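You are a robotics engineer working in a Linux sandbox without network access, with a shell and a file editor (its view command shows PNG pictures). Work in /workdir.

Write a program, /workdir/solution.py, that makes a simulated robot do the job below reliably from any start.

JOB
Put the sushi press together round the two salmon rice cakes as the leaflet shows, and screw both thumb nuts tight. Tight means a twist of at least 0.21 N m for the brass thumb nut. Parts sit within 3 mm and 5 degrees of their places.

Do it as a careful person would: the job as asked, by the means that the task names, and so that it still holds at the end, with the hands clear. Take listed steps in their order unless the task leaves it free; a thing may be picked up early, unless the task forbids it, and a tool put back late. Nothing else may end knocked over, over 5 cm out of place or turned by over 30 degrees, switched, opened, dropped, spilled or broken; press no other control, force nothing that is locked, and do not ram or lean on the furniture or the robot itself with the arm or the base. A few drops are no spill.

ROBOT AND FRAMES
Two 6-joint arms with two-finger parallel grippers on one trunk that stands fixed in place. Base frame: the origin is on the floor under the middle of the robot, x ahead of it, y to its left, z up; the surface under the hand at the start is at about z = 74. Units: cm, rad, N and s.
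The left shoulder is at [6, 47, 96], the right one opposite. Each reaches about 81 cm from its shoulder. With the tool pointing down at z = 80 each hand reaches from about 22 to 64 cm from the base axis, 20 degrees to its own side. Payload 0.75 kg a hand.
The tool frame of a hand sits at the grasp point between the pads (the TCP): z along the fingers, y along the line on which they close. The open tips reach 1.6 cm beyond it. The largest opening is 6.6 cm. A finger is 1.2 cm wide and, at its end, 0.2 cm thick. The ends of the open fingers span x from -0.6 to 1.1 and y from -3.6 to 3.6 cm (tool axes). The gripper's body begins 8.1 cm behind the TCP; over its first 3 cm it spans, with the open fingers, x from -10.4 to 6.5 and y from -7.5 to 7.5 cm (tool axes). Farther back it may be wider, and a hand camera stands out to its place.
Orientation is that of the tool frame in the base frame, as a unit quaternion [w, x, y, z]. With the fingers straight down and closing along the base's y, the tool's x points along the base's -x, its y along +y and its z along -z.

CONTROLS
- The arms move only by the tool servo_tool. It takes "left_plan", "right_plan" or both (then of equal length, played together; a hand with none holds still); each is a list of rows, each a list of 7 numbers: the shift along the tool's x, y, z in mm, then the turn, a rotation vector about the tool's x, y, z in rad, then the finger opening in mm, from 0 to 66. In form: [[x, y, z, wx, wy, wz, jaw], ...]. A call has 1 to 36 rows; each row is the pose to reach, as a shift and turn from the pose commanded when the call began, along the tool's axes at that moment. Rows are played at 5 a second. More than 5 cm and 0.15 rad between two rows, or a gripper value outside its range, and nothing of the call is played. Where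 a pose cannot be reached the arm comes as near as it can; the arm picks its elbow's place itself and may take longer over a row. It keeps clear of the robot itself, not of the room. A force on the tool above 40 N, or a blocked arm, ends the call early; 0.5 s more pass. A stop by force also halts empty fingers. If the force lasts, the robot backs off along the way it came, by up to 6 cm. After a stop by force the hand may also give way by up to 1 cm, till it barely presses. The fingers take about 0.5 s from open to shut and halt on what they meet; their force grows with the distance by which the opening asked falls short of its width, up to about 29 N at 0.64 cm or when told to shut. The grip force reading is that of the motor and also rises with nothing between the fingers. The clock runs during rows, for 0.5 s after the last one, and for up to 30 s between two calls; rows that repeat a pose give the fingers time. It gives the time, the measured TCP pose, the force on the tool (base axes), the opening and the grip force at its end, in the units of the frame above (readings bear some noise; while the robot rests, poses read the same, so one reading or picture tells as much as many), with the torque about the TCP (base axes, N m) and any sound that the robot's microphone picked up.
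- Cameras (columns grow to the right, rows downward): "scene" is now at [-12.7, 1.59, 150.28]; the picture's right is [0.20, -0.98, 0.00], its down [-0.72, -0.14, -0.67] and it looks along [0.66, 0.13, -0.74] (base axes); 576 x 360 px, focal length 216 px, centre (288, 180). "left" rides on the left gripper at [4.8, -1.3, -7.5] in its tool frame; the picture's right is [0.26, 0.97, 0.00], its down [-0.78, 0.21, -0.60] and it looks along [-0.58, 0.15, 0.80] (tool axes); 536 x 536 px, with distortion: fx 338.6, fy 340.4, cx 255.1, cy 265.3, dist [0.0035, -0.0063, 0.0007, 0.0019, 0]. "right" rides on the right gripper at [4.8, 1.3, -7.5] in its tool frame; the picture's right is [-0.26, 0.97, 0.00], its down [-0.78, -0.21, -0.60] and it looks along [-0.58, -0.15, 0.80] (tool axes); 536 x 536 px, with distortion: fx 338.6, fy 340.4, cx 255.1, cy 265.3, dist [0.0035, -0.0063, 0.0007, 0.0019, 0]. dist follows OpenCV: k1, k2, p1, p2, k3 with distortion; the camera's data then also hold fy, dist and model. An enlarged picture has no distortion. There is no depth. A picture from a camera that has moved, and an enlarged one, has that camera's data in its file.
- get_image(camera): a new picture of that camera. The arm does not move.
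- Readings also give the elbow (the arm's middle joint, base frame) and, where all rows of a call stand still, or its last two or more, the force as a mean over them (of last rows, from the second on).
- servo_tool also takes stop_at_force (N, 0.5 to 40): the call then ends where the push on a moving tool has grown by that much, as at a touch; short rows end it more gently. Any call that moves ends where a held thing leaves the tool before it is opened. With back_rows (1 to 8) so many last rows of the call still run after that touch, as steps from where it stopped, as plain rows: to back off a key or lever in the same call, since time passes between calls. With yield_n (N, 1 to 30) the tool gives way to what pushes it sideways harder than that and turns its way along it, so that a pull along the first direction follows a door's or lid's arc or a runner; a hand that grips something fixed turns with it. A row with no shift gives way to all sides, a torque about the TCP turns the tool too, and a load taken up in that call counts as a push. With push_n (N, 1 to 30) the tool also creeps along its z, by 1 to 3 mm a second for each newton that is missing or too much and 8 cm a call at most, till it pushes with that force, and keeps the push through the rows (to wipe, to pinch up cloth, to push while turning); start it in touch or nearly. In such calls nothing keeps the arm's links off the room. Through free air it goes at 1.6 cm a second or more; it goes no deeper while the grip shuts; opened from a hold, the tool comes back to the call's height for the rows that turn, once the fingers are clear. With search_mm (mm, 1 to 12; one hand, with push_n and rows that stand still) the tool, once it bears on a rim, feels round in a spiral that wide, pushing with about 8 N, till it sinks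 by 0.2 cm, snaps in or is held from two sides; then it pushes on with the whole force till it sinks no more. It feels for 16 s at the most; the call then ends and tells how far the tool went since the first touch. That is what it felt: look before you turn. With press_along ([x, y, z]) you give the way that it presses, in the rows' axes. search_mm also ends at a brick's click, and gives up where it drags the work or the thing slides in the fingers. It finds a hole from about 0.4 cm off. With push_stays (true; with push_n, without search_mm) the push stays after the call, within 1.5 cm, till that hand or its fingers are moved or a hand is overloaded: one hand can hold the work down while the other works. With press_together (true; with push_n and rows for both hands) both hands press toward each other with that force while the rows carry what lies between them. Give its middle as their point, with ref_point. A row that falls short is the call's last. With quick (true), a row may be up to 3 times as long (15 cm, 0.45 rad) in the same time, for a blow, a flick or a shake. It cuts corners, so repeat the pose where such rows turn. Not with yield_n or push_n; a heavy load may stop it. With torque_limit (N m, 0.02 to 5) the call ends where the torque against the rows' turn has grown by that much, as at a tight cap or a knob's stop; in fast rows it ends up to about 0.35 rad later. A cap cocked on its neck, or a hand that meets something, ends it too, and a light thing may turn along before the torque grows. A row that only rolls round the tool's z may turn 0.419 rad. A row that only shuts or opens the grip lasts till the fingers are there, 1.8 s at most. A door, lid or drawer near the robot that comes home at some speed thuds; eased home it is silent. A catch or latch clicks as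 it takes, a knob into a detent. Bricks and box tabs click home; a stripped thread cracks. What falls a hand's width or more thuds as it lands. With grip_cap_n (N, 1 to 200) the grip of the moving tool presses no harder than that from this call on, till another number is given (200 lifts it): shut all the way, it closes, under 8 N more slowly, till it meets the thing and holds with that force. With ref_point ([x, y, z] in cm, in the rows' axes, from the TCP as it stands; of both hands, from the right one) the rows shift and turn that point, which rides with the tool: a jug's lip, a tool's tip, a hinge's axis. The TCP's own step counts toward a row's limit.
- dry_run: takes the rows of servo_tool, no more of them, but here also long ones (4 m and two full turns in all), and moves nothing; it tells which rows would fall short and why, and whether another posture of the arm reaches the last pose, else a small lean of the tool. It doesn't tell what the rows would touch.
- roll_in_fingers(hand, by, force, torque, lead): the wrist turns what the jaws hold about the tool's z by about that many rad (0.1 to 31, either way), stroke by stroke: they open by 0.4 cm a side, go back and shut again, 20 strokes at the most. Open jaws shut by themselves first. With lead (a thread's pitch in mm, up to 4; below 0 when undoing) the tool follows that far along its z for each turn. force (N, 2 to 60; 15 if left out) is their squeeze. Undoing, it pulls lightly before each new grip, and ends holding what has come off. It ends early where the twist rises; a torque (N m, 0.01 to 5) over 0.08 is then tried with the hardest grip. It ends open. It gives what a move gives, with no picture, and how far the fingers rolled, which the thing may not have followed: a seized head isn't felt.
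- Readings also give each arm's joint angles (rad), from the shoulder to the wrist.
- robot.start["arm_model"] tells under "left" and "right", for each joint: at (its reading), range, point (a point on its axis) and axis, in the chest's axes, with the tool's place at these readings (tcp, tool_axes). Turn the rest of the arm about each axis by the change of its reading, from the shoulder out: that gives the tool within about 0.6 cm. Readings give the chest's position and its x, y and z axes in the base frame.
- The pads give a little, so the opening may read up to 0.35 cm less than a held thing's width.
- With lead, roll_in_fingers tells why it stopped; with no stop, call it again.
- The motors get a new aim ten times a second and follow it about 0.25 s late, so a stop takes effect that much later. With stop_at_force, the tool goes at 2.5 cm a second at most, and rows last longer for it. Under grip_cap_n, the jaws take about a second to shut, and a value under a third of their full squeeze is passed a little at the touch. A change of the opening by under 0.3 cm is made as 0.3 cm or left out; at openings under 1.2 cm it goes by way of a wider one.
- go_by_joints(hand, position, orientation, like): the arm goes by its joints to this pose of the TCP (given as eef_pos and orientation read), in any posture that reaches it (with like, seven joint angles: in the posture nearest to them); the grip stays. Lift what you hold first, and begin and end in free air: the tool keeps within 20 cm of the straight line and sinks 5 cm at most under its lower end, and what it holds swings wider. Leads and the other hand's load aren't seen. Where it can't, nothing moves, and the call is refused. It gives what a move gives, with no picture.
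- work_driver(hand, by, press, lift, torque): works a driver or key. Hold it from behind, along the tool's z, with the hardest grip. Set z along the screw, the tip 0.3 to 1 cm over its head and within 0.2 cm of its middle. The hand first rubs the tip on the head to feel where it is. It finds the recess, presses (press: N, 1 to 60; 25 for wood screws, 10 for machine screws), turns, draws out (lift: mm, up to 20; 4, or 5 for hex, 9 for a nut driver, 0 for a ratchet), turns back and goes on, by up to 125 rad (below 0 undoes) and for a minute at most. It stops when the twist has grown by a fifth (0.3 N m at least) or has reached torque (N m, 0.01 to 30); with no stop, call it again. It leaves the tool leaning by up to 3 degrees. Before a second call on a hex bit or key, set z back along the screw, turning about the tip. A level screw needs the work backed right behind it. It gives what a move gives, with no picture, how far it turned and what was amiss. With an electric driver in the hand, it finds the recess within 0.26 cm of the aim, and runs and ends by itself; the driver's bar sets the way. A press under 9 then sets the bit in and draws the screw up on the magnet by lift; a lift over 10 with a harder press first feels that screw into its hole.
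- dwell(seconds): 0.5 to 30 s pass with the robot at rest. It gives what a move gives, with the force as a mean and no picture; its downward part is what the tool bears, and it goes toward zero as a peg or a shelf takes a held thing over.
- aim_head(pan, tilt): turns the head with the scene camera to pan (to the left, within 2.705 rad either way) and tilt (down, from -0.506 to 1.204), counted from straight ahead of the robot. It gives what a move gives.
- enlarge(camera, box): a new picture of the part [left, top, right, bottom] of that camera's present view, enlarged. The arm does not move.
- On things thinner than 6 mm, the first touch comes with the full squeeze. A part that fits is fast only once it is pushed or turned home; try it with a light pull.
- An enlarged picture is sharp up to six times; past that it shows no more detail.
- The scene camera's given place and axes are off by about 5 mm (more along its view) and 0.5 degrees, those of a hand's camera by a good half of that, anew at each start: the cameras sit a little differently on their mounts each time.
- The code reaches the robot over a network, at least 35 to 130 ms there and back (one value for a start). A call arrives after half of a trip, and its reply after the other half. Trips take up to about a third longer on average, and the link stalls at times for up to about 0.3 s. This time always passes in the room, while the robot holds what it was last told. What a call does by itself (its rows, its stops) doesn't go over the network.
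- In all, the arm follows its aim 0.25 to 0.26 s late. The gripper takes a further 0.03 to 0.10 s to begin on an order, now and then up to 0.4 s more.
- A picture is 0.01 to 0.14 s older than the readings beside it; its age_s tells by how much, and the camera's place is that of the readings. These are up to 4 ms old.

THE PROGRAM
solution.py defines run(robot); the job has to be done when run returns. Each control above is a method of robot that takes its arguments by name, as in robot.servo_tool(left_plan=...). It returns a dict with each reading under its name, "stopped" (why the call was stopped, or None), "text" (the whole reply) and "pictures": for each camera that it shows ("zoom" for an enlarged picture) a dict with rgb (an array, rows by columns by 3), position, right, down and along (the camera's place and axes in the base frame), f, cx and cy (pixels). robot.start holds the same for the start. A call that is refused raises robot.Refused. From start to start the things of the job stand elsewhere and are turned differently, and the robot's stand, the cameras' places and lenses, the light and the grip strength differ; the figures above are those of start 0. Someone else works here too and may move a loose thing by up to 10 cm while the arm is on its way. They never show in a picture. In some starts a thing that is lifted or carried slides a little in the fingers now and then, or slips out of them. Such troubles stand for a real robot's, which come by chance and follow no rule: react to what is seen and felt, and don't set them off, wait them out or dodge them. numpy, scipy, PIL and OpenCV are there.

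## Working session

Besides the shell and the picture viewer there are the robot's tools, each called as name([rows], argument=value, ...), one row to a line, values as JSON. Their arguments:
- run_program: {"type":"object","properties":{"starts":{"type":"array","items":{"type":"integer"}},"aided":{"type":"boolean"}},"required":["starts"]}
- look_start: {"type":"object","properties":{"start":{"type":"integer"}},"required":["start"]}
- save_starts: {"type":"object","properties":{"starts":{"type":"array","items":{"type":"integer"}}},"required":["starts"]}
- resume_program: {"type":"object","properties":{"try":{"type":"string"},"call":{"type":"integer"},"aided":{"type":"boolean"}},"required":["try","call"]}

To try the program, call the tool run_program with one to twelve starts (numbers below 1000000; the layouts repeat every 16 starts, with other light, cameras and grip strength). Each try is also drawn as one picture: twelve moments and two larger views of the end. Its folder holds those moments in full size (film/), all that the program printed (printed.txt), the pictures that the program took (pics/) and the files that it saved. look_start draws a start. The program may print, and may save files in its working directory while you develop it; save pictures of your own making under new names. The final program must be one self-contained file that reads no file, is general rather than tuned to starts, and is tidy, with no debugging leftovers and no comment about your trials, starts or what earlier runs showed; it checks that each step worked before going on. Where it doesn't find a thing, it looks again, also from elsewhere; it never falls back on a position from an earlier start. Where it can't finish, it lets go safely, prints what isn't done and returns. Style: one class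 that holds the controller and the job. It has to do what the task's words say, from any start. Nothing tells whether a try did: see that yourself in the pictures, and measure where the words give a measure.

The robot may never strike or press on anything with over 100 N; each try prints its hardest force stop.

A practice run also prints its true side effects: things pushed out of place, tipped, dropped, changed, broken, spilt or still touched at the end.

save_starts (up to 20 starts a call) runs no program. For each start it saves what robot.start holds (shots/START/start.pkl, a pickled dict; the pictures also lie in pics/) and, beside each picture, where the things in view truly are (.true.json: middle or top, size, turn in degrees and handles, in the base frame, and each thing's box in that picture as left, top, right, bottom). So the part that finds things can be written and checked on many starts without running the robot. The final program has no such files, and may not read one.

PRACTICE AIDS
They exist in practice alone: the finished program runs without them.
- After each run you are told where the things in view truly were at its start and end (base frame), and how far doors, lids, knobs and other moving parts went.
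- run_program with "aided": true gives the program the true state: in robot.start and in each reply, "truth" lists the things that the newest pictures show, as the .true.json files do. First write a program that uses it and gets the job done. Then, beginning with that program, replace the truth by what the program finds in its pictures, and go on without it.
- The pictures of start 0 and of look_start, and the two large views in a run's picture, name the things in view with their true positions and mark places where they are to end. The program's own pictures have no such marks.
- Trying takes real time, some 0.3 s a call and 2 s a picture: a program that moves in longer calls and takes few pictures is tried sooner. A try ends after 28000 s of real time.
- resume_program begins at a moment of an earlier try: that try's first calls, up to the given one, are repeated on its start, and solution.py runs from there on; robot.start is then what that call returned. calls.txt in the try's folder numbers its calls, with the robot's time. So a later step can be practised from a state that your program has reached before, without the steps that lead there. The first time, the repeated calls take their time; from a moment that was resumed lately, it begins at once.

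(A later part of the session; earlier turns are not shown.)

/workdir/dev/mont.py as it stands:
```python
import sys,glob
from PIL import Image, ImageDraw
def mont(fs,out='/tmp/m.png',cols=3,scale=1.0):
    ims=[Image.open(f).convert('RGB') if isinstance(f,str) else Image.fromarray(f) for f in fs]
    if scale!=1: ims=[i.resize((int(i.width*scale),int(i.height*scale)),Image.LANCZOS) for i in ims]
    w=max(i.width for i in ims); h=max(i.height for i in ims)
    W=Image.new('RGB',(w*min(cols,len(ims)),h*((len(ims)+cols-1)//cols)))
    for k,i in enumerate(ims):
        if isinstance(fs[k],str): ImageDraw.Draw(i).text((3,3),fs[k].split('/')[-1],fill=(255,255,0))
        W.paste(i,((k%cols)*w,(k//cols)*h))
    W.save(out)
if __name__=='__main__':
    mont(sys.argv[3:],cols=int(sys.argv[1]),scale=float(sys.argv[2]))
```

run_program(starts=[16,17,18,19,20,21,22,23], aided=true)

```text
start 16: the program ran to its end; ended at 39 s after 33 calls; force stops 0; side effects: none; picture: runs/006_start16/film.png
truly, at the start (base frame, cm): sushi press base middle [56.8, 3.0, 80.3], turned -90.0 degrees; long slotted board middle [41.0, 29.4, 76.4], turned -117.0 degrees; salmon rice cake middle [42.7, -20.0, 76.4], turned -61.0 degrees; pressing block middle [55.6, -15.0, 75.8], turned -94.0 degrees; long slotted board middle [51.6, 31.6, 76.4], turned -92.0 degrees; salmon rice cake middle [46.1, -27.3, 76.4], turned -68.0 degrees; pressing block middle [55.6, -26.5, 75.8], turned -86.0 degrees; short slotted board middle [66.2, 41.6, 76.1], turned 10.0 degrees; short slotted board middle [60.9, 33.8, 76.1], turned 13.0 degrees; short slotted board middle [60.8, 28.2, 76.1], turned -3.0 degrees; clamp bar middle [42.5, 5.5, 74.8], turned -104.0 degrees;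 brass thumb nut middle [62.1, -17.7, 74.8], turned 89.0 degrees; brass thumb nut middle [64.9, -24.7, 74.8], turned 55.0 degrees; blue oblong platter middle [44.4, -23.7, 74.4], turned -65.0 degrees; leaflet middle [81.3, 16.2, 87.3], turned -87.0 degrees
truly, at the end (base frame, cm): sushi press base middle [56.8, 3.0, 80.3], turned -90.0 degrees; long slotted board middle [41.0, 29.4, 76.4], turned -117.0 degrees; salmon rice cake middle [42.7, -20.0, 76.4], turned -61.0 degrees; pressing block middle [55.6, -15.0, 75.8], turned -94.0 degrees; long slotted board middle [51.6, 31.6, 76.4], turned -92.0 degrees; salmon rice cake middle [46.1, -27.3, 76.4], turned -68.0 degrees; pressing block middle [55.6, -26.5, 75.8], turned -86.0 degrees; short slotted board middle [66.2, 41.6, 76.1], turned 10.0 degrees; short slotted board middle [60.9, 33.8, 76.1], turned 13.0 degrees; short slotted board middle [60.8, 28.2, 76.1], turned -3.0 degrees; clamp bar middle [42.5, 5.5, 74.8], turned -104.0 degrees; brass thumb nut middle [62.1, -17.7, 74.8], turned 89.0 degrees; brass thumb nut middle [64.9, -24.7, 74.8], turned 55.0 degrees; blue oblong platter middle [44.4, -23.7, 74.4], turned -65.0 degrees
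goj right t 2.0 p [ 25.05 -51.91 101.82] dp [ 0.05  0.09 -0.18] dR [0.11 0.57 0.23] F [2.9, -0.4, 1.7] T [0.04, 0.1, 0.01] w 6.6 0.1 None []
goj left t 4.0 p [ 25.13  51.99 101.77] dp [ 0.13 -0.01 -0.23] dR [-0.11  0.34 -0.11] F [3.6, 0.8, 1.3] T [0.02, -0.13, -0.01] w 6.6 0.1 None []
mv left t 8.2 p [41.31 31.34 91.48] dp [-0.69  0.34 -0.52] dR [ 0.73  1.32 -0.24] F [-3.6, 2.7, 0.7] T [0.07, 0.09, 0.06] w 6.6 0.1 None []
mv left t 11.7 p [41.63 31.31 89.55] dp [-0.37  0.31 -0.45] dR [0.32 0.81 0.6 ] F [-3.2, 1.7, 0.1] T [-0.06, -0.11, 0.04] w 6.6 0.1 None []
mv left t 15.3 p [58.55 32.14 91.26] dp [-0.45  0.14 -0.74] dR [ 0.2   1.36 -0.43] F [-4.7, 1.3, -0.5] T [-0.07, -0.05, -0.02] w 6.6 0.0 None []
mv left t 17.2 p [49.62 12.25 95.13] dp [-0.38  0.25 -0.87] dR [0.53 0.82 0.27] F [-5.6, 3.7, -0.5] T [-0.05, -0.07, -0.05] w 6.6 0.1 None []
mv left t 19.8 p [40.14 10.07 89.  ] dp [ 0.14  0.07 -1.  ] dR [1.09 0.39 0.39] F [3.5, -2.6, 0.4] T [-0.03, -0.16, 0.06] w 6.6 0.1 None []
mv left t 21.8 p [32.96 18.16 91.11] dp [-0.04  0.16 -0.89] dR [ 1.05  1.17 -0.22] F [3.9, -2.2, -0.4] T [0.03, 0.04, -0.07] w 6.6 0.0 None []
mv left t 24.7 p [ 24.76  51.68 101.48] dp [-0.24 -0.32 -0.52] dR [-0.23  0.57  0.  ] F [-1.7, 0.3, -1.8] T [0.0, -0.07, -0.01] w 6.6 0.1 None []
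mv right t 27.3 p [ 40.44 -21.38  89.27] dp [-0.56 -0.38 -0.73] dR [-1.04  1.02  0.01] F [-2.5, -1.6, 0.0] T [-0.05, 0.12, -0.09] w 6.6 0.1 None []
mv right t 30.9 p [ 40.62 -21.28  87.38] dp [-0.38 -0.28 -0.62] dR [-0.49  0.81 -0.28] F [-3.7, -2.8, 0.1] T [0.02, -0.11, 0.03] w 6.6 0.1 None []
mv right t 33.9 p [ 53.33 -19.19  87.06] dp [-0.67 -0.19 -0.94] dR [-0.74  1.31  0.24] F [-4.1, -3.0, 0.7] T [-0.04, 0.13, 0.0] w 6.6 0.2 None []
mv right t 35.0 p [ 60.52 -21.56  86.77] dp [-0.48 -0.56 -1.23] dR [-0.99  1.68 -0.34] F [-5.4, -3.2, 0.9] T [-0.07, 0.08, -0.02] w 6.6 0.0 None []
mv right t 36.8 p [47.81 -7.94 91.7 ] dp [-0.19  0.06 -2.3 ] dR [-1.47  1.5  -0.  ] F [2.4, 4.0, -1.8] T [0.02, -0.13, 0.01] w 6.6 0.0 None []
mv right t 38.5 p [ 33.11 -15.06  90.82] dp [ 0.11 -0.06 -1.18] dR [-1.26  1.01  0.5 ] F [3.7, 2.6, -0.9] T [-0.01, 0.02, 0.07] w 6.6 0.0 None []

start 17: the program ran to its end; ended at 38 s after 33 calls; force stops 0; side effects: none; picture: runs/006_start17/film.png
truly, at the start (base frame, cm): sushi press base middle [58.4, 5.4, 80.3], turned -86.0 degrees; long slotted board middle [35.8, 29.8, 76.4], turned -53.0 degrees; salmon rice cake middle [41.2, -14.0, 76.4], turned -84.0 degrees; pressing block middle [54.6, -14.6, 75.8], turned -97.0 degrees; long slotted board middle [46.6, 31.5, 76.4], turned -73.0 degrees; salmon rice cake middle [41.5, -22.0, 76.4], turned -91.0 degrees; pressing block middle [55.5, -25.1, 75.8], turned -72.0 degrees; short slotted board middle [57.9, 40.9, 76.1], turned -25.0 degrees; short slotted board middle [58.2, 33.6, 76.1], turned 4.0 degrees; short slotted board middle [57.2, 29.3, 76.1], turned 3.0 degrees; clamp bar middle [42.1, 4.7, 74.8], turned -68.0 degrees; brass thumb nut middle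 [65.8, -16.2, 74.8], turned 96.0 degrees; brass thumb nut middle [70.0, -26.0, 74.8], turned 69.0 degrees; blue oblong platter middle [41.3, -18.0, 74.4], turned -88.0 degrees
truly, at the end (base frame, cm): sushi press base middle [58.4, 5.4, 80.3], turned -86.0 degrees; long slotted board middle [35.8, 29.8, 76.4], turned -53.0 degrees; salmon rice cake middle [41.2, -14.0, 76.4], turned -84.0 degrees; pressing block middle [54.6, -14.6, 75.8], turned -97.0 degrees; long slotted board middle [46.6, 31.5, 76.4], turned -73.0 degrees; salmon rice cake middle [41.5, -22.0, 76.4], turned -91.0 degrees; pressing block middle [55.5, -25.1, 75.8], turned -72.0 degrees; short slotted board middle [57.9, 40.9, 76.1], turned -25.0 degrees; short slotted board middle [58.2, 33.6, 76.1], turned 4.0 degrees; short slotted board middle [57.2, 29.3, 76.1], turned 3.0 degrees; clamp bar middle [42.1, 4.7, 74.8], turned -68.0 degrees; brass thumb nut middle [65.8, -16.2, 74.8], turned 96.0 degrees; brass thumb nut middle [70.0, -26.0, 74.8], turned 69.0 degrees; blue oblong platter middle [41.3, -18.0, 74.4], turned -88.0 degrees
goj right t 1.9 p [ 24.99 -51.93 101.74] dp [-0.01  0.07 -0.26] dR [0.23 0.69 0.11] F [2.0, -0.4, 1.8] T [0.02, 0.13, -0.01] w 6.59 0.1 None []
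goj left t 4.0 p [ 24.96  51.94 101.75] dp [-0.04 -0.06 -0.25] dR [-0.34  0.8  -0.34] F [2.5, -0.7, 1.8] T [-0.02, 0.12, 0.0] w 6.59 0.1 None []
mv left t 8.0 p [41.44 31.47 91.62] dp [-0.56  0.47 -0.38] dR [0.57 1.32 0.09] F [-2.3, 1.4, 0.9] T [0.02, 0.18, 0.05] w 6.59 0.1 None []
mv left t 11.5 p [41.7  31.38 89.48] dp [-0.3   0.38 -0.52] dR [0.4  0.73 0.6 ] F [-3.8, 1.4, -0.7] T [-0.08, -0.08, 0.0] w 6.59 0.0 None []
mv left t 15.0 p [58.42 32.29 91.12] dp [-0.58  0.29 -0.88] dR [ 0.29  1.36 -0.29] F [-5.3, 2.3, -0.2] T [-0.04, 0.0, -0.01] w 6.59 0.1 None []
mv left t 17.2 p [49.76 12.05 95.08] dp [-0.24  0.05 -0.92] dR [ 0.93  0.65 -0.16] F [-5.1, 4.0, -0.6] T [-0.07, -0.07, -0.01] w 6.59 0.1 None []
mv left t 19.8 p [40.09 10.32 88.77] dp [ 0.09  0.32 -1.23] dR [0.85 0.66 0.51] F [2.3, -2.3, -1.2] T [0.02, -0.09, 0.05] w 6.59 0.0 None []
mv left t 21.7 p [32.96 17.9  91.09] dp [-0.04 -0.1  -0.91] dR [ 1.42  0.93 -0.45] F [2.8, -3.7, -0.7] T [0.05, 0.08, -0.07] w 6.59 0.1 None []
mv left t 24.6 p [ 24.65  52.08 101.2 ] dp [-0.35  0.08 -0.8 ] dR [-0.46  0.46 -0.23] F [-3.1, -0.7, -1.5] T [0.0, -0.12, 0.0] w 6.59 0.1 None []
mv right t 27.2 p [ 40.76 -21.28  89.46] dp [-0.24 -0.28 -0.54] dR [-0.58  1.02  0.06] F [-2.9, -2.5, 1.9] T [-0.07, 0.15, -0.02] w 6.59 0.0 None []
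mv right t 30.7 p [ 40.76 -21.24  87.43] dp [-0.24 -0.24 -0.57] dR [-0.32  0.49 -0.12] F [-3.3, -2.9, 0.1] T [0.09, -0.13, -0.03] w 6.59 0.1 None []
mv right t 33.6 p [ 53.56 -19.47  87.1 ] dp [-0.44 -0.47 -0.9 ] dR [-0.61  1.35  0.13] F [-4.1, -2.5, -0.1] T [-0.02, 0.15, -0.02] w 6.59 0.1 None []
mv right t 34.7 p [ 60.72 -21.73  87.35] dp [-0.28 -0.73 -0.65] dR [-0.75  1.47 -0.17] F [-4.4, -2.7, 0.4] T [-0.03, 0.13, -0.03] w 6.59 0.1 None []
mv right t 36.4 p [47.66 -8.1  91.75] dp [-0.34 -0.1  -2.25] dR [-1.49  1.62 -0.09] F [2.9, 3.5, -1.6] T [0.03, -0.09, -0.02] w 6.59 0.1 None []
mv right t 38.1 p [ 33.06 -14.88  91.18] dp [ 0.06  0.12 -0.82] dR [-1.34  1.01  0.32] F [3.1, 2.9, -0.3] T [-0.04, 0.09, 0.08] w 6.59 0.2 None []

start 18: the program ran to its end; ended at 36 s after 33 calls; force stops 0; side effects: none; picture: runs/006_start18/film.png
truly, at the start (base frame, cm): sushi press base middle [57.9, 5.5, 80.3], turned -77.0 degrees; long slotted board middle [44.5, 28.2, 76.4], turned -88.0 degrees; salmon rice cake middle [42.2, -16.6, 76.4], turned -104.0 degrees; pressing block middle [54.9, -13.8, 75.8], turned -94.0 degrees; long slotted board middle [49.3, 33.2, 76.4], turned -88.0 degrees; salmon rice cake middle [39.8, -24.2, 76.4], turned -111.0 degrees; pressing block middle [55.9, -24.4, 75.8], turned -93.0 degrees; short slotted board middle [64.6, 41.6, 76.1], turned -5.0 degrees; short slotted board middle [63.9, 36.4, 76.1], turned 2.0 degrees; short slotted board middle [65.6, 23.0, 76.1], turned -2.0 degrees; clamp bar middle [42.4, 3.4, 74.8], turned -99.0 degrees; brass thumb nut middle [62.9, -16.2, 74.8], turned 104.0 degrees; brass thumb nut middle [62.6, -27.5, 74.8], turned 107.0 degrees; blue oblong platter middle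 [41.0, -20.4, 74.4], turned -108.0 degrees
truly, at the end (base frame, cm): sushi press base middle [57.9, 5.5, 80.3], turned -77.0 degrees; long slotted board middle [44.5, 28.2, 76.4], turned -88.0 degrees; salmon rice cake middle [42.2, -16.6, 76.4], turned -104.0 degrees; pressing block middle [54.9, -13.8, 75.8], turned -94.0 degrees; long slotted board middle [49.3, 33.2, 76.4], turned -88.0 degrees; salmon rice cake middle [39.8, -24.2, 76.4], turned -111.0 degrees; pressing block middle [55.9, -24.4, 75.8], turned -93.0 degrees; short slotted board middle [64.6, 41.6, 76.1], turned -5.0 degrees; short slotted board middle [63.9, 36.4, 76.1], turned 2.0 degrees; short slotted board middle [65.6, 23.0, 76.1], turned -2.0 degrees; clamp bar middle [42.4, 3.4, 74.8], turned -99.0 degrees; brass thumb nut middle [62.9, -16.2, 74.8], turned 104.0 degrees; brass thumb nut middle [62.6, -27.5, 74.8], turned 107.0 degrees; blue oblong platter middle [41.0, -20.4, 74.4], turned -108.0 degrees
goj right t 1.9 p [ 25.12 -51.98 101.7 ] dp [ 0.12  0.02 -0.3 ] dR [0.23 0.57 0.11] F [3.2, -1.7, 0.9] T [0.02, -0.08, -0.04] w 6.6 0.0 None []
goj left t 3.9 p [ 25.04  51.93 101.81] dp [ 0.04 -0.07 -0.19] dR [-0.23  0.69 -0.11] F [2.5, -0.5, 2.2] T [0.0, 0.11, 0.03] w 6.6 0.0 None []
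mv left t 7.5 p [41.49 31.39 91.23] dp [-0.51  0.39 -0.77] dR [0.44 1.2  0.18] F [-2.3, 1.4, -0.3] T [0.05, 0.11, 0.05] w 6.6 0.1 None []
mv left t 11.0 p [41.65 31.32 89.5 ] dp [-0.35  0.32 -0.5 ] dR [0.24 0.89 0.44] F [-3.4, 1.4, -0.2] T [-0.06, -0.03, 0.0] w 6.6 0.1 None []
mv left t 14.4 p [58.46 32.03 91.12] dp [-0.54  0.03 -0.88] dR [ 0.18  1.47 -0.31] F [-4.7, 2.1, -0.5] T [-0.02, 0.11, 0.05] w 6.6 0.1 None []
mv left t 16.2 p [49.59 12.26 94.55] dp [-0.41  0.26 -1.45] dR [0.74 0.96 0.03] F [-4.6, 3.5, -0.9] T [0.04, 0.03, 0.0] w 6.6 0.1 None []
mv left t 18.6 p [40.   10.26 89.04] dp [ 0.    0.26 -0.96] dR [0.61 0.69 0.18] F [1.5, -2.1, -0.3] T [-0.01, -0.16, 0.0] w 6.6 0.0 None []
mv left t 20.4 p [32.88 18.04 91.13] dp [-0.12  0.04 -0.87] dR [ 1.14  1.25 -0.34] F [2.6, -2.4, -1.0] T [0.03, 0.03, -0.06] w 6.6 0.1 None []
mv left t 23.2 p [ 24.75  51.87 101.41] dp [-0.25 -0.13 -0.59] dR [-0.23  0.57 -0.34] F [-1.5, -0.8, -1.5] T [-0.01, -0.09, 0.0] w 6.6 0.1 None []
mv right t 25.8 p [ 40.5  -21.36  89.56] dp [-0.5  -0.36 -0.44] dR [-0.46  1.13 -0.05] F [-3.0, -2.1, 0.4] T [-0.05, 0.09, -0.03] w 6.6 0.1 None []
mv right t 29.2 p [ 40.61 -21.19  87.47] dp [-0.39 -0.19 -0.53] dR [-0.49  0.65 -0.12] F [-3.5, -2.6, -0.6] T [0.08, -0.05, 0.0] w 6.6 0.0 None []
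mv right t 32.1 p [ 53.59 -19.08  87.24] dp [-0.41 -0.08 -0.76] dR [-0.56  1.11  0.14] F [-3.6, -2.3, 0.8] T [0.02, -0.02, 0.01] w 6.6 0.0 None []
mv right t 33.2 p [ 60.54 -21.29  87.22] dp [-0.46 -0.29 -0.78] dR [-0.81  1.35 -0.31] F [-3.4, -1.4, 1.7] T [-0.04, 0.12, 0.0] w 6.6 0.1 None []
mv right t 34.8 p [47.59 -8.44 91.42] dp [-0.41 -0.44 -2.58] dR [-1.94  2.17  0.11] F [0.7, 0.8, -2.5] T [-0.04, -0.11, -0.03] w 6.6 0.0 None []
mv right t 36.4 p [ 33.03 -15.28  90.95] dp [ 0.03 -0.28 -1.05] dR [-1.52  0.9   0.25] F [2.8, 3.0, -0.4] T [-0.06, 0.09, 0.06] w 6.6 0.0 None []

start 19: the program ran to its end; ended at 38 s after 33 calls; force stops 0; side effects: none; picture: runs/006_start19/film.png
truly, at the start (base frame, cm): sushi press base middle [57.3, 5.0, 80.3], turned -90.0 degrees; long slotted board middle [39.6, 26.5, 76.4], turned -83.0 degrees; salmon rice cake middle [38.2, -19.2, 76.4], turned -57.0 degrees; pressing block middle [55.0, -15.8, 75.8], turned -74.0 degrees; long slotted board middle [48.7, 34.0, 76.4], turned -108.0 degrees; salmon rice cake middle [42.1, -26.2, 76.4], turned -64.0 degrees; pressing block middle [54.6, -28.2, 75.8], turned -68.0 degrees; short slotted board middle [64.4, 42.3, 76.1], turned 20.0 degrees; short slotted board middle [67.4, 31.2, 76.1], turned 6.0 degrees; short slotted board middle [54.1, 21.4, 76.1], turned 5.0 degrees; clamp bar middle [43.6, 2.1, 74.8], turned -71.0 degrees; brass thumb nut middle [62.9, -17.9, 74.8], turned 113.0 degrees; brass thumb nut middle [64.4, -23.2, 74.8], turned 85.0 degrees; blue oblong platter middle [40.1, -22.7, 74.4], turned -61.0 degrees
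truly, at the end (base frame, cm): sushi press base middle [57.3, 5.0, 80.3], turned -90.0 degrees; long slotted board middle [39.6, 26.5, 76.4], turned -83.0 degrees; salmon rice cake middle [38.2, -19.2, 76.4], turned -57.0 degrees; pressing block middle [55.0, -15.8, 75.8], turned -74.0 degrees; long slotted board middle [48.7, 34.0, 76.4], turned -108.0 degrees; salmon rice cake middle [42.1, -26.2, 76.4], turned -64.0 degrees; pressing block middle [54.6, -28.2, 75.8], turned -68.0 degrees; short slotted board middle [64.4, 42.3, 76.1], turned 20.0 degrees; short slotted board middle [67.4, 31.2, 76.1], turned 6.0 degrees; short slotted board middle [54.1, 21.4, 76.1], turned 5.0 degrees; clamp bar middle [43.6, 2.1, 74.8], turned -71.0 degrees; brass thumb nut middle [62.9, -17.9, 74.8], turned 113.0 degrees; brass thumb nut middle [64.4, -23.2, 74.8], turned 85.0 degrees; blue oblong platter middle [40.1, -22.7, 74.4], turned -61.0 degrees
goj right t 2.1 p [ 25.02 -51.92 101.79] dp [ 0.02  0.08 -0.21] dR [0.34 0.8  0.11] F [2.7, 0.1, 1.9] T [0.03, 0.14, 0.01] w 6.6 0.0 None []
goj left t 4.0 p [ 25.08  51.93 101.75] dp [ 0.08 -0.07 -0.25] dR [-0.34  0.34  0.  ] F [2.6, 0.5, 1.3] T [-0.03, -0.13, 0.03] w 6.6 0.1 None []
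mv left t 8.0 p [41.52 31.13 91.35] dp [-0.48  0.13 -0.65] dR [0.44 1.45 0.18] F [-3.2, 2.0, 0.2] T [0.03, 0.09, 0.08] w 6.6 0.0 None []
mv left t 11.5 p [41.65 31.22 89.46] dp [-0.35  0.22 -0.54] dR [0.16 0.81 0.44] F [-3.1, 1.6, 0.2] T [-0.07, -0.13, 0.03] w 6.6 0.1 None []
mv left t 15.0 p [58.51 32.06 91.05] dp [-0.49  0.06 -0.95] dR [ 0.2   1.24 -0.43] F [-4.2, 1.9, 0.0] T [-0.04, 0.04, 0.04] w 6.6 0.0 None []
mv left t 16.9 p [49.65 12.05 95.28] dp [-0.35  0.05 -0.72] dR [0.9  0.8  0.19] F [-4.2, 3.2, -1.1] T [0.01, -0.1, -0.01] w 6.6 0.0 None []
mv left t 19.6 p [39.95 10.18 88.98] dp [-0.05  0.18 -1.02] dR [0.77 0.74 0.5 ] F [1.3, -0.6, 0.3] T [-0.08, -0.09, 0.05] w 6.6 0.1 None []
mv left t 21.5 p [33.11 18.07 91.05] dp [ 0.11  0.07 -0.95] dR [ 0.95  0.98 -0.19] F [2.7, -2.1, -0.4] T [0.05, 0.06, -0.05] w 6.6 0.1 None []
mv left t 24.5 p [ 24.82  51.88 101.59] dp [-0.18 -0.12 -0.41] dR [-0.34  0.46  0.  ] F [-3.0, -0.2, -1.4] T [0.0, -0.12, 0.03] w 6.6 0.0 None []
mv right t 27.1 p [ 40.58 -21.15  89.23] dp [-0.42 -0.15 -0.77] dR [-0.57  1.02 -0.06] F [-2.6, -2.1, 1.0] T [-0.05, 0.1, -0.01] w 6.6 0.0 None []
mv right t 30.7 p [ 40.64 -21.22  87.46] dp [-0.36 -0.22 -0.54] dR [-0.49  0.65 -0.28] F [-3.8, -2.3, -0.3] T [0.1, -0.09, -0.01] w 6.6 0.1 None []
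mv right t 33.7 p [ 53.49 -19.16  87.09] dp [-0.51 -0.16 -0.91] dR [-0.63  1.1   0.59] F [-4.4, -1.9, 0.9] T [-0.05, 0.11, 0.02] w 6.6 0.1 None []
mv right t 34.8 p [ 60.33 -21.43  86.9 ] dp [-0.67 -0.43 -1.1 ] dR [-0.95  1.46 -0.35] F [-6.0, -1.5, 0.3] T [-0.04, 0.1, -0.04] w 6.6 0.0 None []
mv right t 36.5 p [47.67 -8.07 91.71] dp [-0.33 -0.07 -2.29] dR [-1.33  1.41  0.16] F [5.6, 4.3, -2.0] T [0.06, -0.1, 0.02] w 6.6 0.0 None []
mv right t 38.3 p [ 32.85 -15.14  90.9 ] dp [-0.15 -0.14 -1.1 ] dR [-1.3   1.03  0.23] F [3.4, 2.7, -0.9] T [-0.04, 0.08, 0.05] w 6.6 0.0 None []

start 20: the program ran to its end; ended at 38 s after 33 calls; force stops 0; side effects: none; picture: runs/006_start20/film.png
truly, at the start (base frame, cm): sushi press base middle [56.0, 5.7, 80.3], turned -74.0 degrees; long slotted board middle [43.8, 34.4, 76.4], turned -78.0 degrees; salmon rice cake middle [46.5, -18.9, 76.4], turned -82.0 degrees; pressing block middle [55.9, -14.7, 75.8], turned -104.0 degrees; long slotted board middle [50.6, 31.2, 76.4], turned -86.0 degrees; salmon rice cake middle [47.1, -26.9, 76.4], turned -89.0 degrees; pressing block middle [57.9, -27.0, 75.8], turned -115.0 degrees; short slotted board middle [61.7, 38.1, 76.1], turned -15.0 degrees; short slotted board middle [65.1, 31.9, 76.1], turned 19.0 degrees; short slotted board middle [61.3, 24.6, 76.1], turned 14.0 degrees; clamp bar middle [40.2, 8.6, 74.8], turned -81.0 degrees; brass thumb nut middle [64.4, -13.8, 74.8], turned 68.0 degrees; brass thumb nut middle [64.6, -22.3, 74.8], turned 76.0 degrees; blue oblong platter middle [46.8, -22.9, 74.4], turned -86.0 degrees
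truly, at the end (base frame, cm): sushi press base middle [56.0, 5.7, 80.3], turned -74.0 degrees; long slotted board middle [43.8, 34.4, 76.4], turned -78.0 degrees; salmon rice cake middle [46.5, -18.9, 76.4], turned -82.0 degrees; pressing block middle [55.9, -14.7, 75.8], turned -104.0 degrees; long slotted board middle [50.6, 31.2, 76.4], turned -86.0 degrees; salmon rice cake middle [47.1, -26.9, 76.4], turned -89.0 degrees; pressing block middle [57.9, -27.0, 75.8], turned -115.0 degrees; short slotted board middle [61.7, 38.1, 76.1], turned -15.0 degrees; short slotted board middle [65.1, 31.9, 76.1], turned 19.0 degrees; short slotted board middle [61.3, 24.6, 76.1], turned 14.0 degrees; clamp bar middle [40.2, 8.6, 74.8], turned -81.0 degrees; brass thumb nut middle [64.4, -13.8, 74.8], turned 68.0 degrees; brass thumb nut middle [64.6, -22.3, 74.8], turned 76.0 degrees; blue oblong platter middle [46.8, -22.9, 74.4], turned -86.0 degrees
goj right t 2.1 p [ 25.   -51.88 101.75] dp [ 0.    0.12 -0.25] dR [0.34 0.92 0.23] F [2.5, 0.4, 1.7] T [0.08, 0.09, 0.01] w 6.6 0.2 None []
goj left t 4.3 p [ 25.01  52.   101.76] dp [ 0.01  0.   -0.24] dR [-0.23  0.8  -0.11] F [2.6, 1.0, 1.0] T [-0.03, 0.13, 0.01] w 6.6 0.0 None []
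mv left t 8.1 p [41.57 31.37 91.32] dp [-0.43  0.37 -0.68] dR [0.57 1.2  0.09] F [-2.4, 1.9, 0.4] T [0.05, 0.12, 0.05] w 6.6 0.1 None []
mv left t 11.5 p [41.66 31.25 89.58] dp [-0.34  0.25 -0.42] dR [0.08 0.73 0.6 ] F [-3.2, 2.3, -0.7] T [-0.1, -0.06, 0.04] w 6.6 0.1 None []
mv left t 15.0 p [58.45 32.05 91.25] dp [-0.55  0.05 -0.75] dR [ 0.27  1.36 -0.18] F [-4.0, 1.6, 0.1] T [-0.01, 0.11, 0.04] w 6.6 0.1 None []
mv left t 16.9 p [49.78 12.34 95.21] dp [-0.22  0.34 -0.79] dR [0.6  0.89 0.02] F [-4.4, 3.7, -1.3] T [-0.02, -0.14, -0.04] w 6.6 0.1 None []
mv left t 19.4 p [40.09 10.32 89.2 ] dp [ 0.09  0.32 -0.8 ] dR [0.77 0.71 0.34] F [2.3, -2.1, 1.1] T [0.0, -0.11, 0.02] w 6.6 0.1 None []
mv left t 21.3 p [32.95 18.24 91.17] dp [-0.05  0.24 -0.83] dR [ 1.11  0.97 -0.32] F [2.1, -1.6, 0.4] T [0.08, 0.03, -0.07] w 6.6 0.1 None []
mv left t 24.1 p [ 24.91  52.13 101.42] dp [-0.09  0.13 -0.58] dR [-0.46  0.57 -0.11] F [-1.9, -1.5, -2.0] T [0.01, -0.1, 0.01] w 6.6 0.0 None []
mv right t 26.7 p [ 40.63 -21.46  89.38] dp [-0.37 -0.46 -0.62] dR [-0.8   1.13 -0.08] F [-1.4, -2.3, 0.6] T [-0.01, 0.1, -0.01] w 6.6 0.2 None []
mv right t 30.3 p [ 40.64 -21.26  87.46] dp [-0.36 -0.26 -0.54] dR [-0.49  0.65 -0.12] F [-0.8, -0.1, 0.5] T [-0.09, 0.06, 0.0] w 6.6 0.0 None []
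mv right t 33.3 p [ 53.47 -19.14  87.15] dp [-0.53 -0.14 -0.85] dR [-0.53  1.23  0.5 ] F [-4.1, -1.8, 1.1] T [0.0, 0.07, -0.01] w 6.6 0.0 None []
mv right t 34.4 p [ 60.68 -21.54  87.09] dp [-0.32 -0.54 -0.91] dR [-1.    1.56 -0.24] F [-4.8, -2.4, 0.9] T [-0.07, 0.14, 0.03] w 6.6 0.1 None []
mv right t 36.0 p [47.69 -8.   92.08] dp [-0.31  0.   -1.92] dR [-1.35  1.38  0.31] F [4.0, 2.9, -2.1] T [0.06, -0.13, -0.04] w 6.6 0.1 None []
mv right t 37.8 p [ 32.63 -15.15  91.11] dp [-0.37 -0.15 -0.89] dR [-1.24  1.29 -0.01] F [3.4, 2.7, -0.2] T [-0.04, 0.07, 0.1] w 6.6 0.1 None []

start 21: the program ran to its end; ended at 37 s after 33 calls; force stops 0; side effects: none; picture: runs/006_start21/film.png
truly, at the start (base frame, cm): sushi press base middle [55.8, 4.6, 80.3], turned -85.0 degrees; long slotted board middle [37.1, 33.7, 76.4], turned -102.0 degrees; salmon rice cake middle [43.7, -21.3, 76.4], turned -72.0 degrees; pressing block middle [56.2, -14.3, 75.8], turned -82.0 degrees; long slotted board middle [48.7, 32.0, 76.4], turned -102.0 degrees; salmon rice cake middle [45.6, -29.1, 76.4], turned -79.0 degrees; pressing block middle [58.0, -28.1, 75.8], turned -97.0 degrees; short slotted board middle [63.5, 42.0, 76.1], turned 34.0 degrees; short slotted board middle [69.3, 34.2, 76.1], turned 5.0 degrees; short slotted board middle [60.0, 24.1, 76.1], turned 30.0 degrees; clamp bar middle [39.9, 8.9, 74.8], turned -75.0 degrees; brass thumb nut middle [62.3, -15.9, 74.8], turned 101.0 degrees; brass thumb nut middle [67.6, -23.1, 74.8], turned 63.0 degrees; blue oblong platter middle [44.6, -25.2, 74.4], turned -76.0 degrees
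truly, at the end (base frame, cm): sushi press base middle [55.8, 4.6, 80.3], turned -85.0 degrees; long slotted board middle [37.1, 33.7, 76.4], turned -102.0 degrees; salmon rice cake middle [43.7, -21.3, 76.4], turned -72.0 degrees; pressing block middle [56.2, -14.3, 75.8], turned -82.0 degrees; long slotted board middle [48.7, 32.0, 76.4], turned -102.0 degrees; salmon rice cake middle [45.6, -29.1, 76.4], turned -79.0 degrees; pressing block middle [58.0, -28.1, 75.8], turned -97.0 degrees; short slotted board middle [63.5, 42.0, 76.1], turned 34.0 degrees; short slotted board middle [69.3, 34.2, 76.1], turned 5.0 degrees; short slotted board middle [60.0, 24.1, 76.1], turned 30.0 degrees; clamp bar middle [39.9, 8.9, 74.8], turned -75.0 degrees; brass thumb nut middle [62.3, -15.9, 74.8], turned 101.0 degrees; brass thumb nut middle [67.6, -23.1, 74.8], turned 63.0 degrees; blue oblong platter middle [44.6, -25.2, 74.4], turned -76.0 degrees
goj right t 1.8 p [ 25.16 -51.94 101.73] dp [ 0.16  0.06 -0.27] dR [0.11 0.46 0.11] F [2.4, -0.9, 1.2] T [0.01, -0.12, -0.01] w 6.6 0.0 None []
goj left t 3.9 p [ 25.03  51.98 101.78] dp [ 0.03 -0.02 -0.22] dR [-0.34  0.69 -0.11] F [2.4, 0.4, 2.3] T [-0.03, 0.09, -0.01] w 6.6 0.0 None []
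mv left t 7.6 p [41.36 31.26 91.35] dp [-0.64  0.26 -0.65] dR [ 0.24  1.32 -0.08] F [-3.4, 2.1, -0.4] T [0.04, 0.12, 0.03] w 6.6 0.1 None []
mv left t 11.1 p [41.6  31.26 89.42] dp [-0.4   0.26 -0.58] dR [0.16 0.81 0.6 ] F [-4.7, 1.9, 0.0] T [-0.09, -0.08, 0.04] w 6.6 0.0 None []
mv left t 14.6 p [58.56 32.15 91.12] dp [-0.44  0.15 -0.88] dR [ 0.14  1.24 -0.09] F [-5.1, 2.7, -0.6] T [-0.12, -0.05, -0.02] w 6.6 0.1 None []
mv left t 16.5 p [49.68 12.27 95.  ] dp [-0.32  0.27 -1.  ] dR [0.9  0.8  0.19] F [-5.8, 4.6, -0.9] T [0.0, -0.1, 0.01] w 6.6 0.0 None []
mv left t 19.0 p [40.01 10.12 88.93] dp [ 0.01  0.12 -1.07] dR [1.09 0.35 0.07] F [1.6, -2.9, 0.3] T [-0.05, -0.15, 0.02] w 6.6 0.0 None []
mv left t 20.9 p [32.92 18.14 91.21] dp [-0.08  0.14 -0.79] dR [ 1.04  0.93 -0.15] F [2.6, -1.9, -1.7] T [0.04, 0.04, -0.06] w 6.6 0.1 None []
mv left t 23.8 p [ 24.6   51.87 101.51] dp [-0.4  -0.13 -0.49] dR [-0.57  0.69  0.23] F [-2.7, -1.0, -2.4] T [-0.04, -0.08, 0.03] w 6.6 0.1 None []
mv right t 26.4 p [ 40.47 -21.41  89.35] dp [-0.53 -0.41 -0.65] dR [-0.92  1.25  0.02] F [-2.5, -2.3, 1.0] T [-0.09, 0.13, -0.04] w 6.6 0.0 None []
mv right t 29.9 p [ 40.64 -21.22  87.48] dp [-0.36 -0.22 -0.52] dR [-0.4   0.57 -0.04] F [-4.0, -3.0, -0.1] T [0.09, -0.11, -0.01] w 6.6 0.0 None []
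mv right t 32.8 p [ 53.41 -19.13  87.12] dp [-0.59 -0.13 -0.88] dR [-0.53  1.35  0.39] F [-3.3, -1.9, 0.0] T [0.0, 0.01, -0.01] w 6.6 0.0 None []
mv right t 33.9 p [ 60.48 -21.58  86.9 ] dp [-0.52 -0.58 -1.1 ] dR [-0.81  1.6  -0.54] F [-4.8, -3.0, 0.7] T [-0.05, 0.08, -0.01] w 6.6 0.1 None []
mv right t 35.6 p [47.79 -8.13 91.89] dp [-0.21 -0.13 -2.11] dR [-1.51  1.45  0.25] F [2.9, 4.1, -1.8] T [0.04, -0.14, -0.01] w 6.6 0.0 None []
mv right t 37.3 p [ 32.92 -15.12  91.03] dp [-0.08 -0.12 -0.97] dR [-1.25  0.94  0.21] F [3.7, 2.5, -1.2] T [-0.06, 0.11, 0.06] w 6.6 0.0 None []

start 22: the program ran to its end; ended at 37 s after 33 calls; force stops 0; side effects: none; picture: runs/006_start22/film.png
truly, at the start (base frame, cm): sushi press base middle [57.4, 5.8, 80.3], turned -84.0 degrees; long slotted board middle [41.0, 31.6, 76.4], turned -66.0 degrees; salmon rice cake middle [35.1, -14.6, 76.4], turned -97.0 degrees; pressing block middle [46.0, -16.8, 75.8], turned -125.0 degrees; long slotted board middle [50.1, 33.5, 76.4], turned -83.0 degrees; salmon rice cake middle [33.6, -22.4, 76.4], turned -104.0 degrees; pressing block middle [55.2, -22.4, 75.8], turned -104.0 degrees; short slotted board middle [65.9, 39.6, 76.1], turned 4.0 degrees; short slotted board middle [65.3, 31.6, 76.1], turned -15.0 degrees; short slotted board middle [59.2, 25.7, 76.1], turned 15.0 degrees; clamp bar middle [40.7, 5.0, 74.8], turned -72.0 degrees; brass thumb nut middle [62.1, -19.2, 74.8], turned 93.0 degrees; brass thumb nut middle [61.9, -26.3, 74.8], turned 92.0 degrees; blue oblong platter middle [34.4, -18.5, 74.4], turned -101.0 degrees
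truly, at the end (base frame, cm): sushi press base middle [57.4, 5.8, 80.3], turned -84.0 degrees; long slotted board middle [41.0, 31.6, 76.4], turned -66.0 degrees; salmon rice cake middle [35.1, -14.6, 76.4], turned -97.0 degrees; pressing block middle [46.0, -16.8, 75.8], turned -125.0 degrees; long slotted board middle [50.1, 33.5, 76.4], turned -83.0 degrees; salmon rice cake middle [33.6, -22.4, 76.4], turned -104.0 degrees; pressing block middle [55.2, -22.4, 75.8], turned -104.0 degrees; short slotted board middle [65.9, 39.6, 76.1], turned 4.0 degrees; short slotted board middle [65.3, 31.6, 76.1], turned -15.0 degrees; short slotted board middle [59.2, 25.7, 76.1], turned 15.0 degrees; clamp bar middle [40.7, 5.0, 74.8], turned -72.0 degrees; brass thumb nut middle [62.1, -19.2, 74.8], turned 93.0 degrees; brass thumb nut middle [61.9, -26.3, 74.8], turned 92.0 degrees; blue oblong platter middle [34.4, -18.5, 74.4], turned -101.0 degrees
goj right t 1.9 p [ 25.01 -51.94 101.77] dp [ 0.01  0.06 -0.23] dR [0.23 0.69 0.  ] F [3.4, 0.1, 1.5] T [0.02, 0.11, -0.03] w 6.6 0.0 None []
goj left t 3.9 p [ 25.    51.87 101.77] dp [ 0.   -0.13 -0.23] dR [-0.46  0.69  0.  ] F [2.0, 0.1, 1.9] T [-0.06, 0.1, -0.01] w 6.6 0.0 None []
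mv left t 7.7 p [41.37 31.24 91.44] dp [-0.63  0.24 -0.56] dR [0.53 1.56 0.31] F [-2.7, 1.1, 0.8] T [0.03, 0.15, 0.05] w 6.6 0.2 None []
mv left t 11.1 p [41.65 31.21 89.52] dp [-0.35  0.21 -0.48] dR [0.16 0.81 0.28] F [-3.5, 2.0, -0.6] T [-0.09, -0.1, 0.06] w 6.6 0.0 None []
mv left t 14.6 p [58.51 32.14 91.13] dp [-0.49  0.14 -0.87] dR [0.2  1.13 0.16] F [-4.0, 1.3, -0.1] T [-0.02, -0.01, -0.02] w 6.6 0.0 None []
mv left t 16.4 p [49.64 12.18 95.12] dp [-0.36  0.18 -0.88] dR [ 0.77  0.58 -0.07] F [-4.2, 3.0, -0.4] T [-0.01, -0.14, 0.02] w 6.6 0.1 None []
mv left t 18.9 p [40.05 10.18 89.22] dp [ 0.05  0.18 -0.78] dR [0.85 0.61 0.19] F [-0.4, -0.5, 0.2] T [-0.01, -0.11, 0.02] w 6.6 0.0 None []
mv left t 20.7 p [33.01 18.23 91.13] dp [ 0.01  0.23 -0.87] dR [ 1.22  1.25 -0.16] F [3.3, -1.9, -1.1] T [0.04, 0.03, -0.05] w 6.6 0.1 None []
mv left t 23.6 p [ 24.77  51.84 101.54] dp [-0.23 -0.16 -0.46] dR [-0.23  0.46  0.11] F [-0.9, -0.9, -1.4] T [-0.01, -0.13, 0.04] w 6.6 0.1 None []
mv right t 26.1 p [ 40.35 -21.41  89.33] dp [-0.65 -0.41 -0.67] dR [-0.56  1.25 -0.17] F [-3.2, -1.9, 0.6] T [-0.09, 0.16, -0.01] w 6.6 0.0 None []
mv right t 29.6 p [ 40.59 -21.17  87.44] dp [-0.41 -0.17 -0.56] dR [-0.4   0.89  0.05] F [-3.9, -2.3, -0.3] T [0.11, -0.08, 0.0] w 6.6 0.0 None []
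mv right t 32.5 p [ 53.28 -19.25  87.08] dp [-0.72 -0.25 -0.92] dR [-0.87  1.41  0.21] F [-5.5, -2.1, 1.0] T [-0.01, 0.16, -0.01] w 6.6 0.1 None []
mv right t 33.6 p [ 60.41 -21.57  86.91] dp [-0.59 -0.57 -1.09] dR [-0.73  1.62 -0.4 ] F [-5.7, -1.8, -0.2] T [-0.05, 0.1, 0.02] w 6.6 0.0 None []
mv right t 35.2 p [47.78 -7.95 91.71] dp [-0.22  0.05 -2.29] dR [-1.49  1.37 -0.14] F [3.9, 3.6, -0.8] T [0.06, -0.12, -0.01] w 6.6 0.0 None []
mv right t 36.9 p [ 32.99 -15.    91.03] dp [-0.01  0.   -0.97] dR [-1.25  0.72  0.58] F [3.4, 3.0, -0.8] T [-0.04, 0.04, 0.09] w 6.6 0.0 None []

start 23: the program ran to its end; ended at 39 s after 33 calls; force stops 0; side effects: none; picture: runs/006_start23/film.png
truly, at the start (base frame, cm): sushi press base middle [53.2, 4.8, 80.3], turned -89.0 degrees; long slotted board middle [35.6, 30.7, 76.4], turned -124.0 degrees; salmon rice cake middle [39.8, -16.1, 76.4], turned -91.0 degrees; pressing block middle [54.4, -15.2, 75.8], turned -87.0 degrees; long slotted board middle [49.3, 32.9, 76.4], turned -90.0 degrees; salmon rice cake middle [39.1, -24.0, 76.4], turned -98.0 degrees; pressing block middle [58.5, -25.4, 75.8], turned -96.0 degrees; short slotted board middle [72.4, 35.6, 76.1], turned -36.0 degrees; short slotted board middle [57.8, 37.4, 76.1], turned -20.0 degrees; short slotted board middle [61.4, 24.2, 76.1], turned 17.0 degrees; clamp bar middle [42.0, 4.9, 74.8], turned -95.0 degrees; brass thumb nut middle [63.6, -13.5, 74.8], turned 114.0 degrees; brass thumb nut middle [64.8, -24.6, 74.8], turned 111.0 degrees; blue oblong platter middle [39.4, -20.0, 74.4], turned -95.0 degrees
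truly, at the end (base frame, cm): sushi press base middle [53.2, 4.8, 80.3], turned -89.0 degrees; long slotted board middle [35.6, 30.7, 76.4], turned -124.0 degrees; salmon rice cake middle [39.8, -16.1, 76.4], turned -91.0 degrees; pressing block middle [54.4, -15.2, 75.8], turned -87.0 degrees; long slotted board middle [49.3, 32.9, 76.4], turned -90.0 degrees; salmon rice cake middle [39.1, -24.0, 76.4], turned -98.0 degrees; pressing block middle [58.5, -25.4, 75.8], turned -96.0 degrees; short slotted board middle [72.4, 35.6, 76.1], turned -36.0 degrees; short slotted board middle [57.8, 37.4, 76.1], turned -20.0 degrees; short slotted board middle [61.4, 24.2, 76.1], turned 17.0 degrees; clamp bar middle [42.0, 4.9, 74.8], turned -95.0 degrees; brass thumb nut middle [63.6, -13.5, 74.8], turned 114.0 degrees; brass thumb nut middle [64.8, -24.6, 74.8], turned 111.0 degrees; blue oblong platter middle [39.4, -20.0, 74.4], turned -95.0 degrees
goj right t 2.2 p [ 25.03 -51.94 101.79] dp [ 0.03  0.06 -0.21] dR [0.23 0.69 0.11] F [3.2, -0.8, 2.8] T [0.01, 0.1, 0.01] w 6.59 0.0 None []
goj left t 4.4 p [ 25.19  51.89 101.74] dp [ 0.19 -0.11 -0.26] dR [-0.23  0.46  0.11] F [2.7, 0.9, -0.2] T [-0.01, -0.12, 0.01] w 6.59 0.2 None []
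mv left t 8.4 p [41.5  31.33 91.46] dp [-0.5   0.33 -0.54] dR [0.53 1.45 0.31] F [-2.6, 2.3, -0.5] T [0.0, 0.1, 0.02] w 6.59 0.1 None []
mv left t 11.9 p [41.68 31.19 89.5 ] dp [-0.32  0.19 -0.5 ] dR [0.32 0.97 0.28] F [-4.0, 1.2, -0.3] T [-0.08, -0.06, 0.03] w 6.59 0.0 None []
mv left t 15.4 p [58.3  32.13 91.03] dp [-0.7   0.13 -0.97] dR [ 0.16  1.49 -0.2 ] F [-3.8, 0.5, 0.0] T [0.0, 0.08, 0.01] w 6.59 0.0 None []
mv left t 17.4 p [49.5  12.15 95.15] dp [-0.5   0.15 -0.85] dR [ 0.68  0.61 -0.2 ] F [-4.8, 3.2, -0.2] T [-0.03, -0.12, 0.01] w 6.59 0.0 None []
mv left t 19.9 p [40.2  10.16 89.12] dp [ 0.2   0.16 -0.88] dR [0.44 0.59 0.6 ] F [1.7, -1.4, 0.6] T [-0.06, -0.11, -0.03] w 6.59 0.0 None []
mv left t 21.8 p [33.04 18.1  91.06] dp [ 0.04  0.1  -0.94] dR [ 1.1   0.93 -0.69] F [2.7, -2.1, -0.8] T [0.02, 0.01, -0.06] w 6.59 0.0 None []
mv left t 24.8 p [ 24.58  51.71 101.32] dp [-0.42 -0.29 -0.68] dR [-0.46  0.46  0.11] F [-1.9, 0.2, -1.4] T [-0.1, -0.13, 0.0] w 6.59 0.0 None []
mv right t 27.6 p [ 40.69 -21.44  89.22] dp [-0.31 -0.44 -0.78] dR [-0.9   1.25 -0.21] F [-3.2, -3.3, 0.3] T [-0.06, 0.13, -0.03] w 6.59 0.1 None []
mv right t 31.1 p [ 40.58 -21.21  87.39] dp [-0.42 -0.21 -0.61] dR [-0.57  0.73 -0.28] F [-4.7, -2.5, -0.5] T [0.05, -0.09, 0.0] w 6.59 0.1 None []
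mv right t 34.0 p [ 53.24 -19.13  87.04] dp [-0.76 -0.13 -0.96] dR [-0.85  1.63  0.59] F [-3.9, -2.4, 0.4] T [-0.04, 0.12, 0.01] w 6.59 0.1 None []
mv right t 35.4 p [ 60.42 -21.34  87.06] dp [-0.58 -0.34 -0.94] dR [-0.83  1.57  0.06] F [-5.5, -2.7, 1.0] T [-0.11, 0.1, 0.02] w 6.59 0.0 None []
mv right t 37.1 p [47.65 -8.11 91.55] dp [-0.35 -0.11 -2.45] dR [-2.    1.9  -0.16] F [1.0, 0.9, -4.0] T [0.03, -0.11, 0.02] w 6.59 0.1 None []
mv right t 38.9 p [ 33.14 -15.2   91.03] dp [ 0.14 -0.2  -0.97] dR [-1.    1.18 -0.11] F [3.5, 3.5, -2.0] T [-0.06, 0.11, 0.1] w 6.59 0.0 None []
```

```bash
cd /workdir; ls runs/006_start16/pics | grep png | tr '\n' ' '; python3 dev/mont.py 3 1 $(for s in 16 17 18 19 20 21 22 23; do ls runs/006_start$s/pics/*zoom.png | head -1; done) runs/006_start17/pics/006_zoom.png
```

```text
000_left.png 000_right.png 000_scene.png 005_scene.png 006_zoom.png 007_zoom.png 008_zoom.png 009_zoom.png 011_left.png 014_left.png 016_left.png 019_left.png 021_left.png 023_left.png 027_right.png 030_right.png 032_right.png 034_right.png 037_right.png 039_right.png 
```

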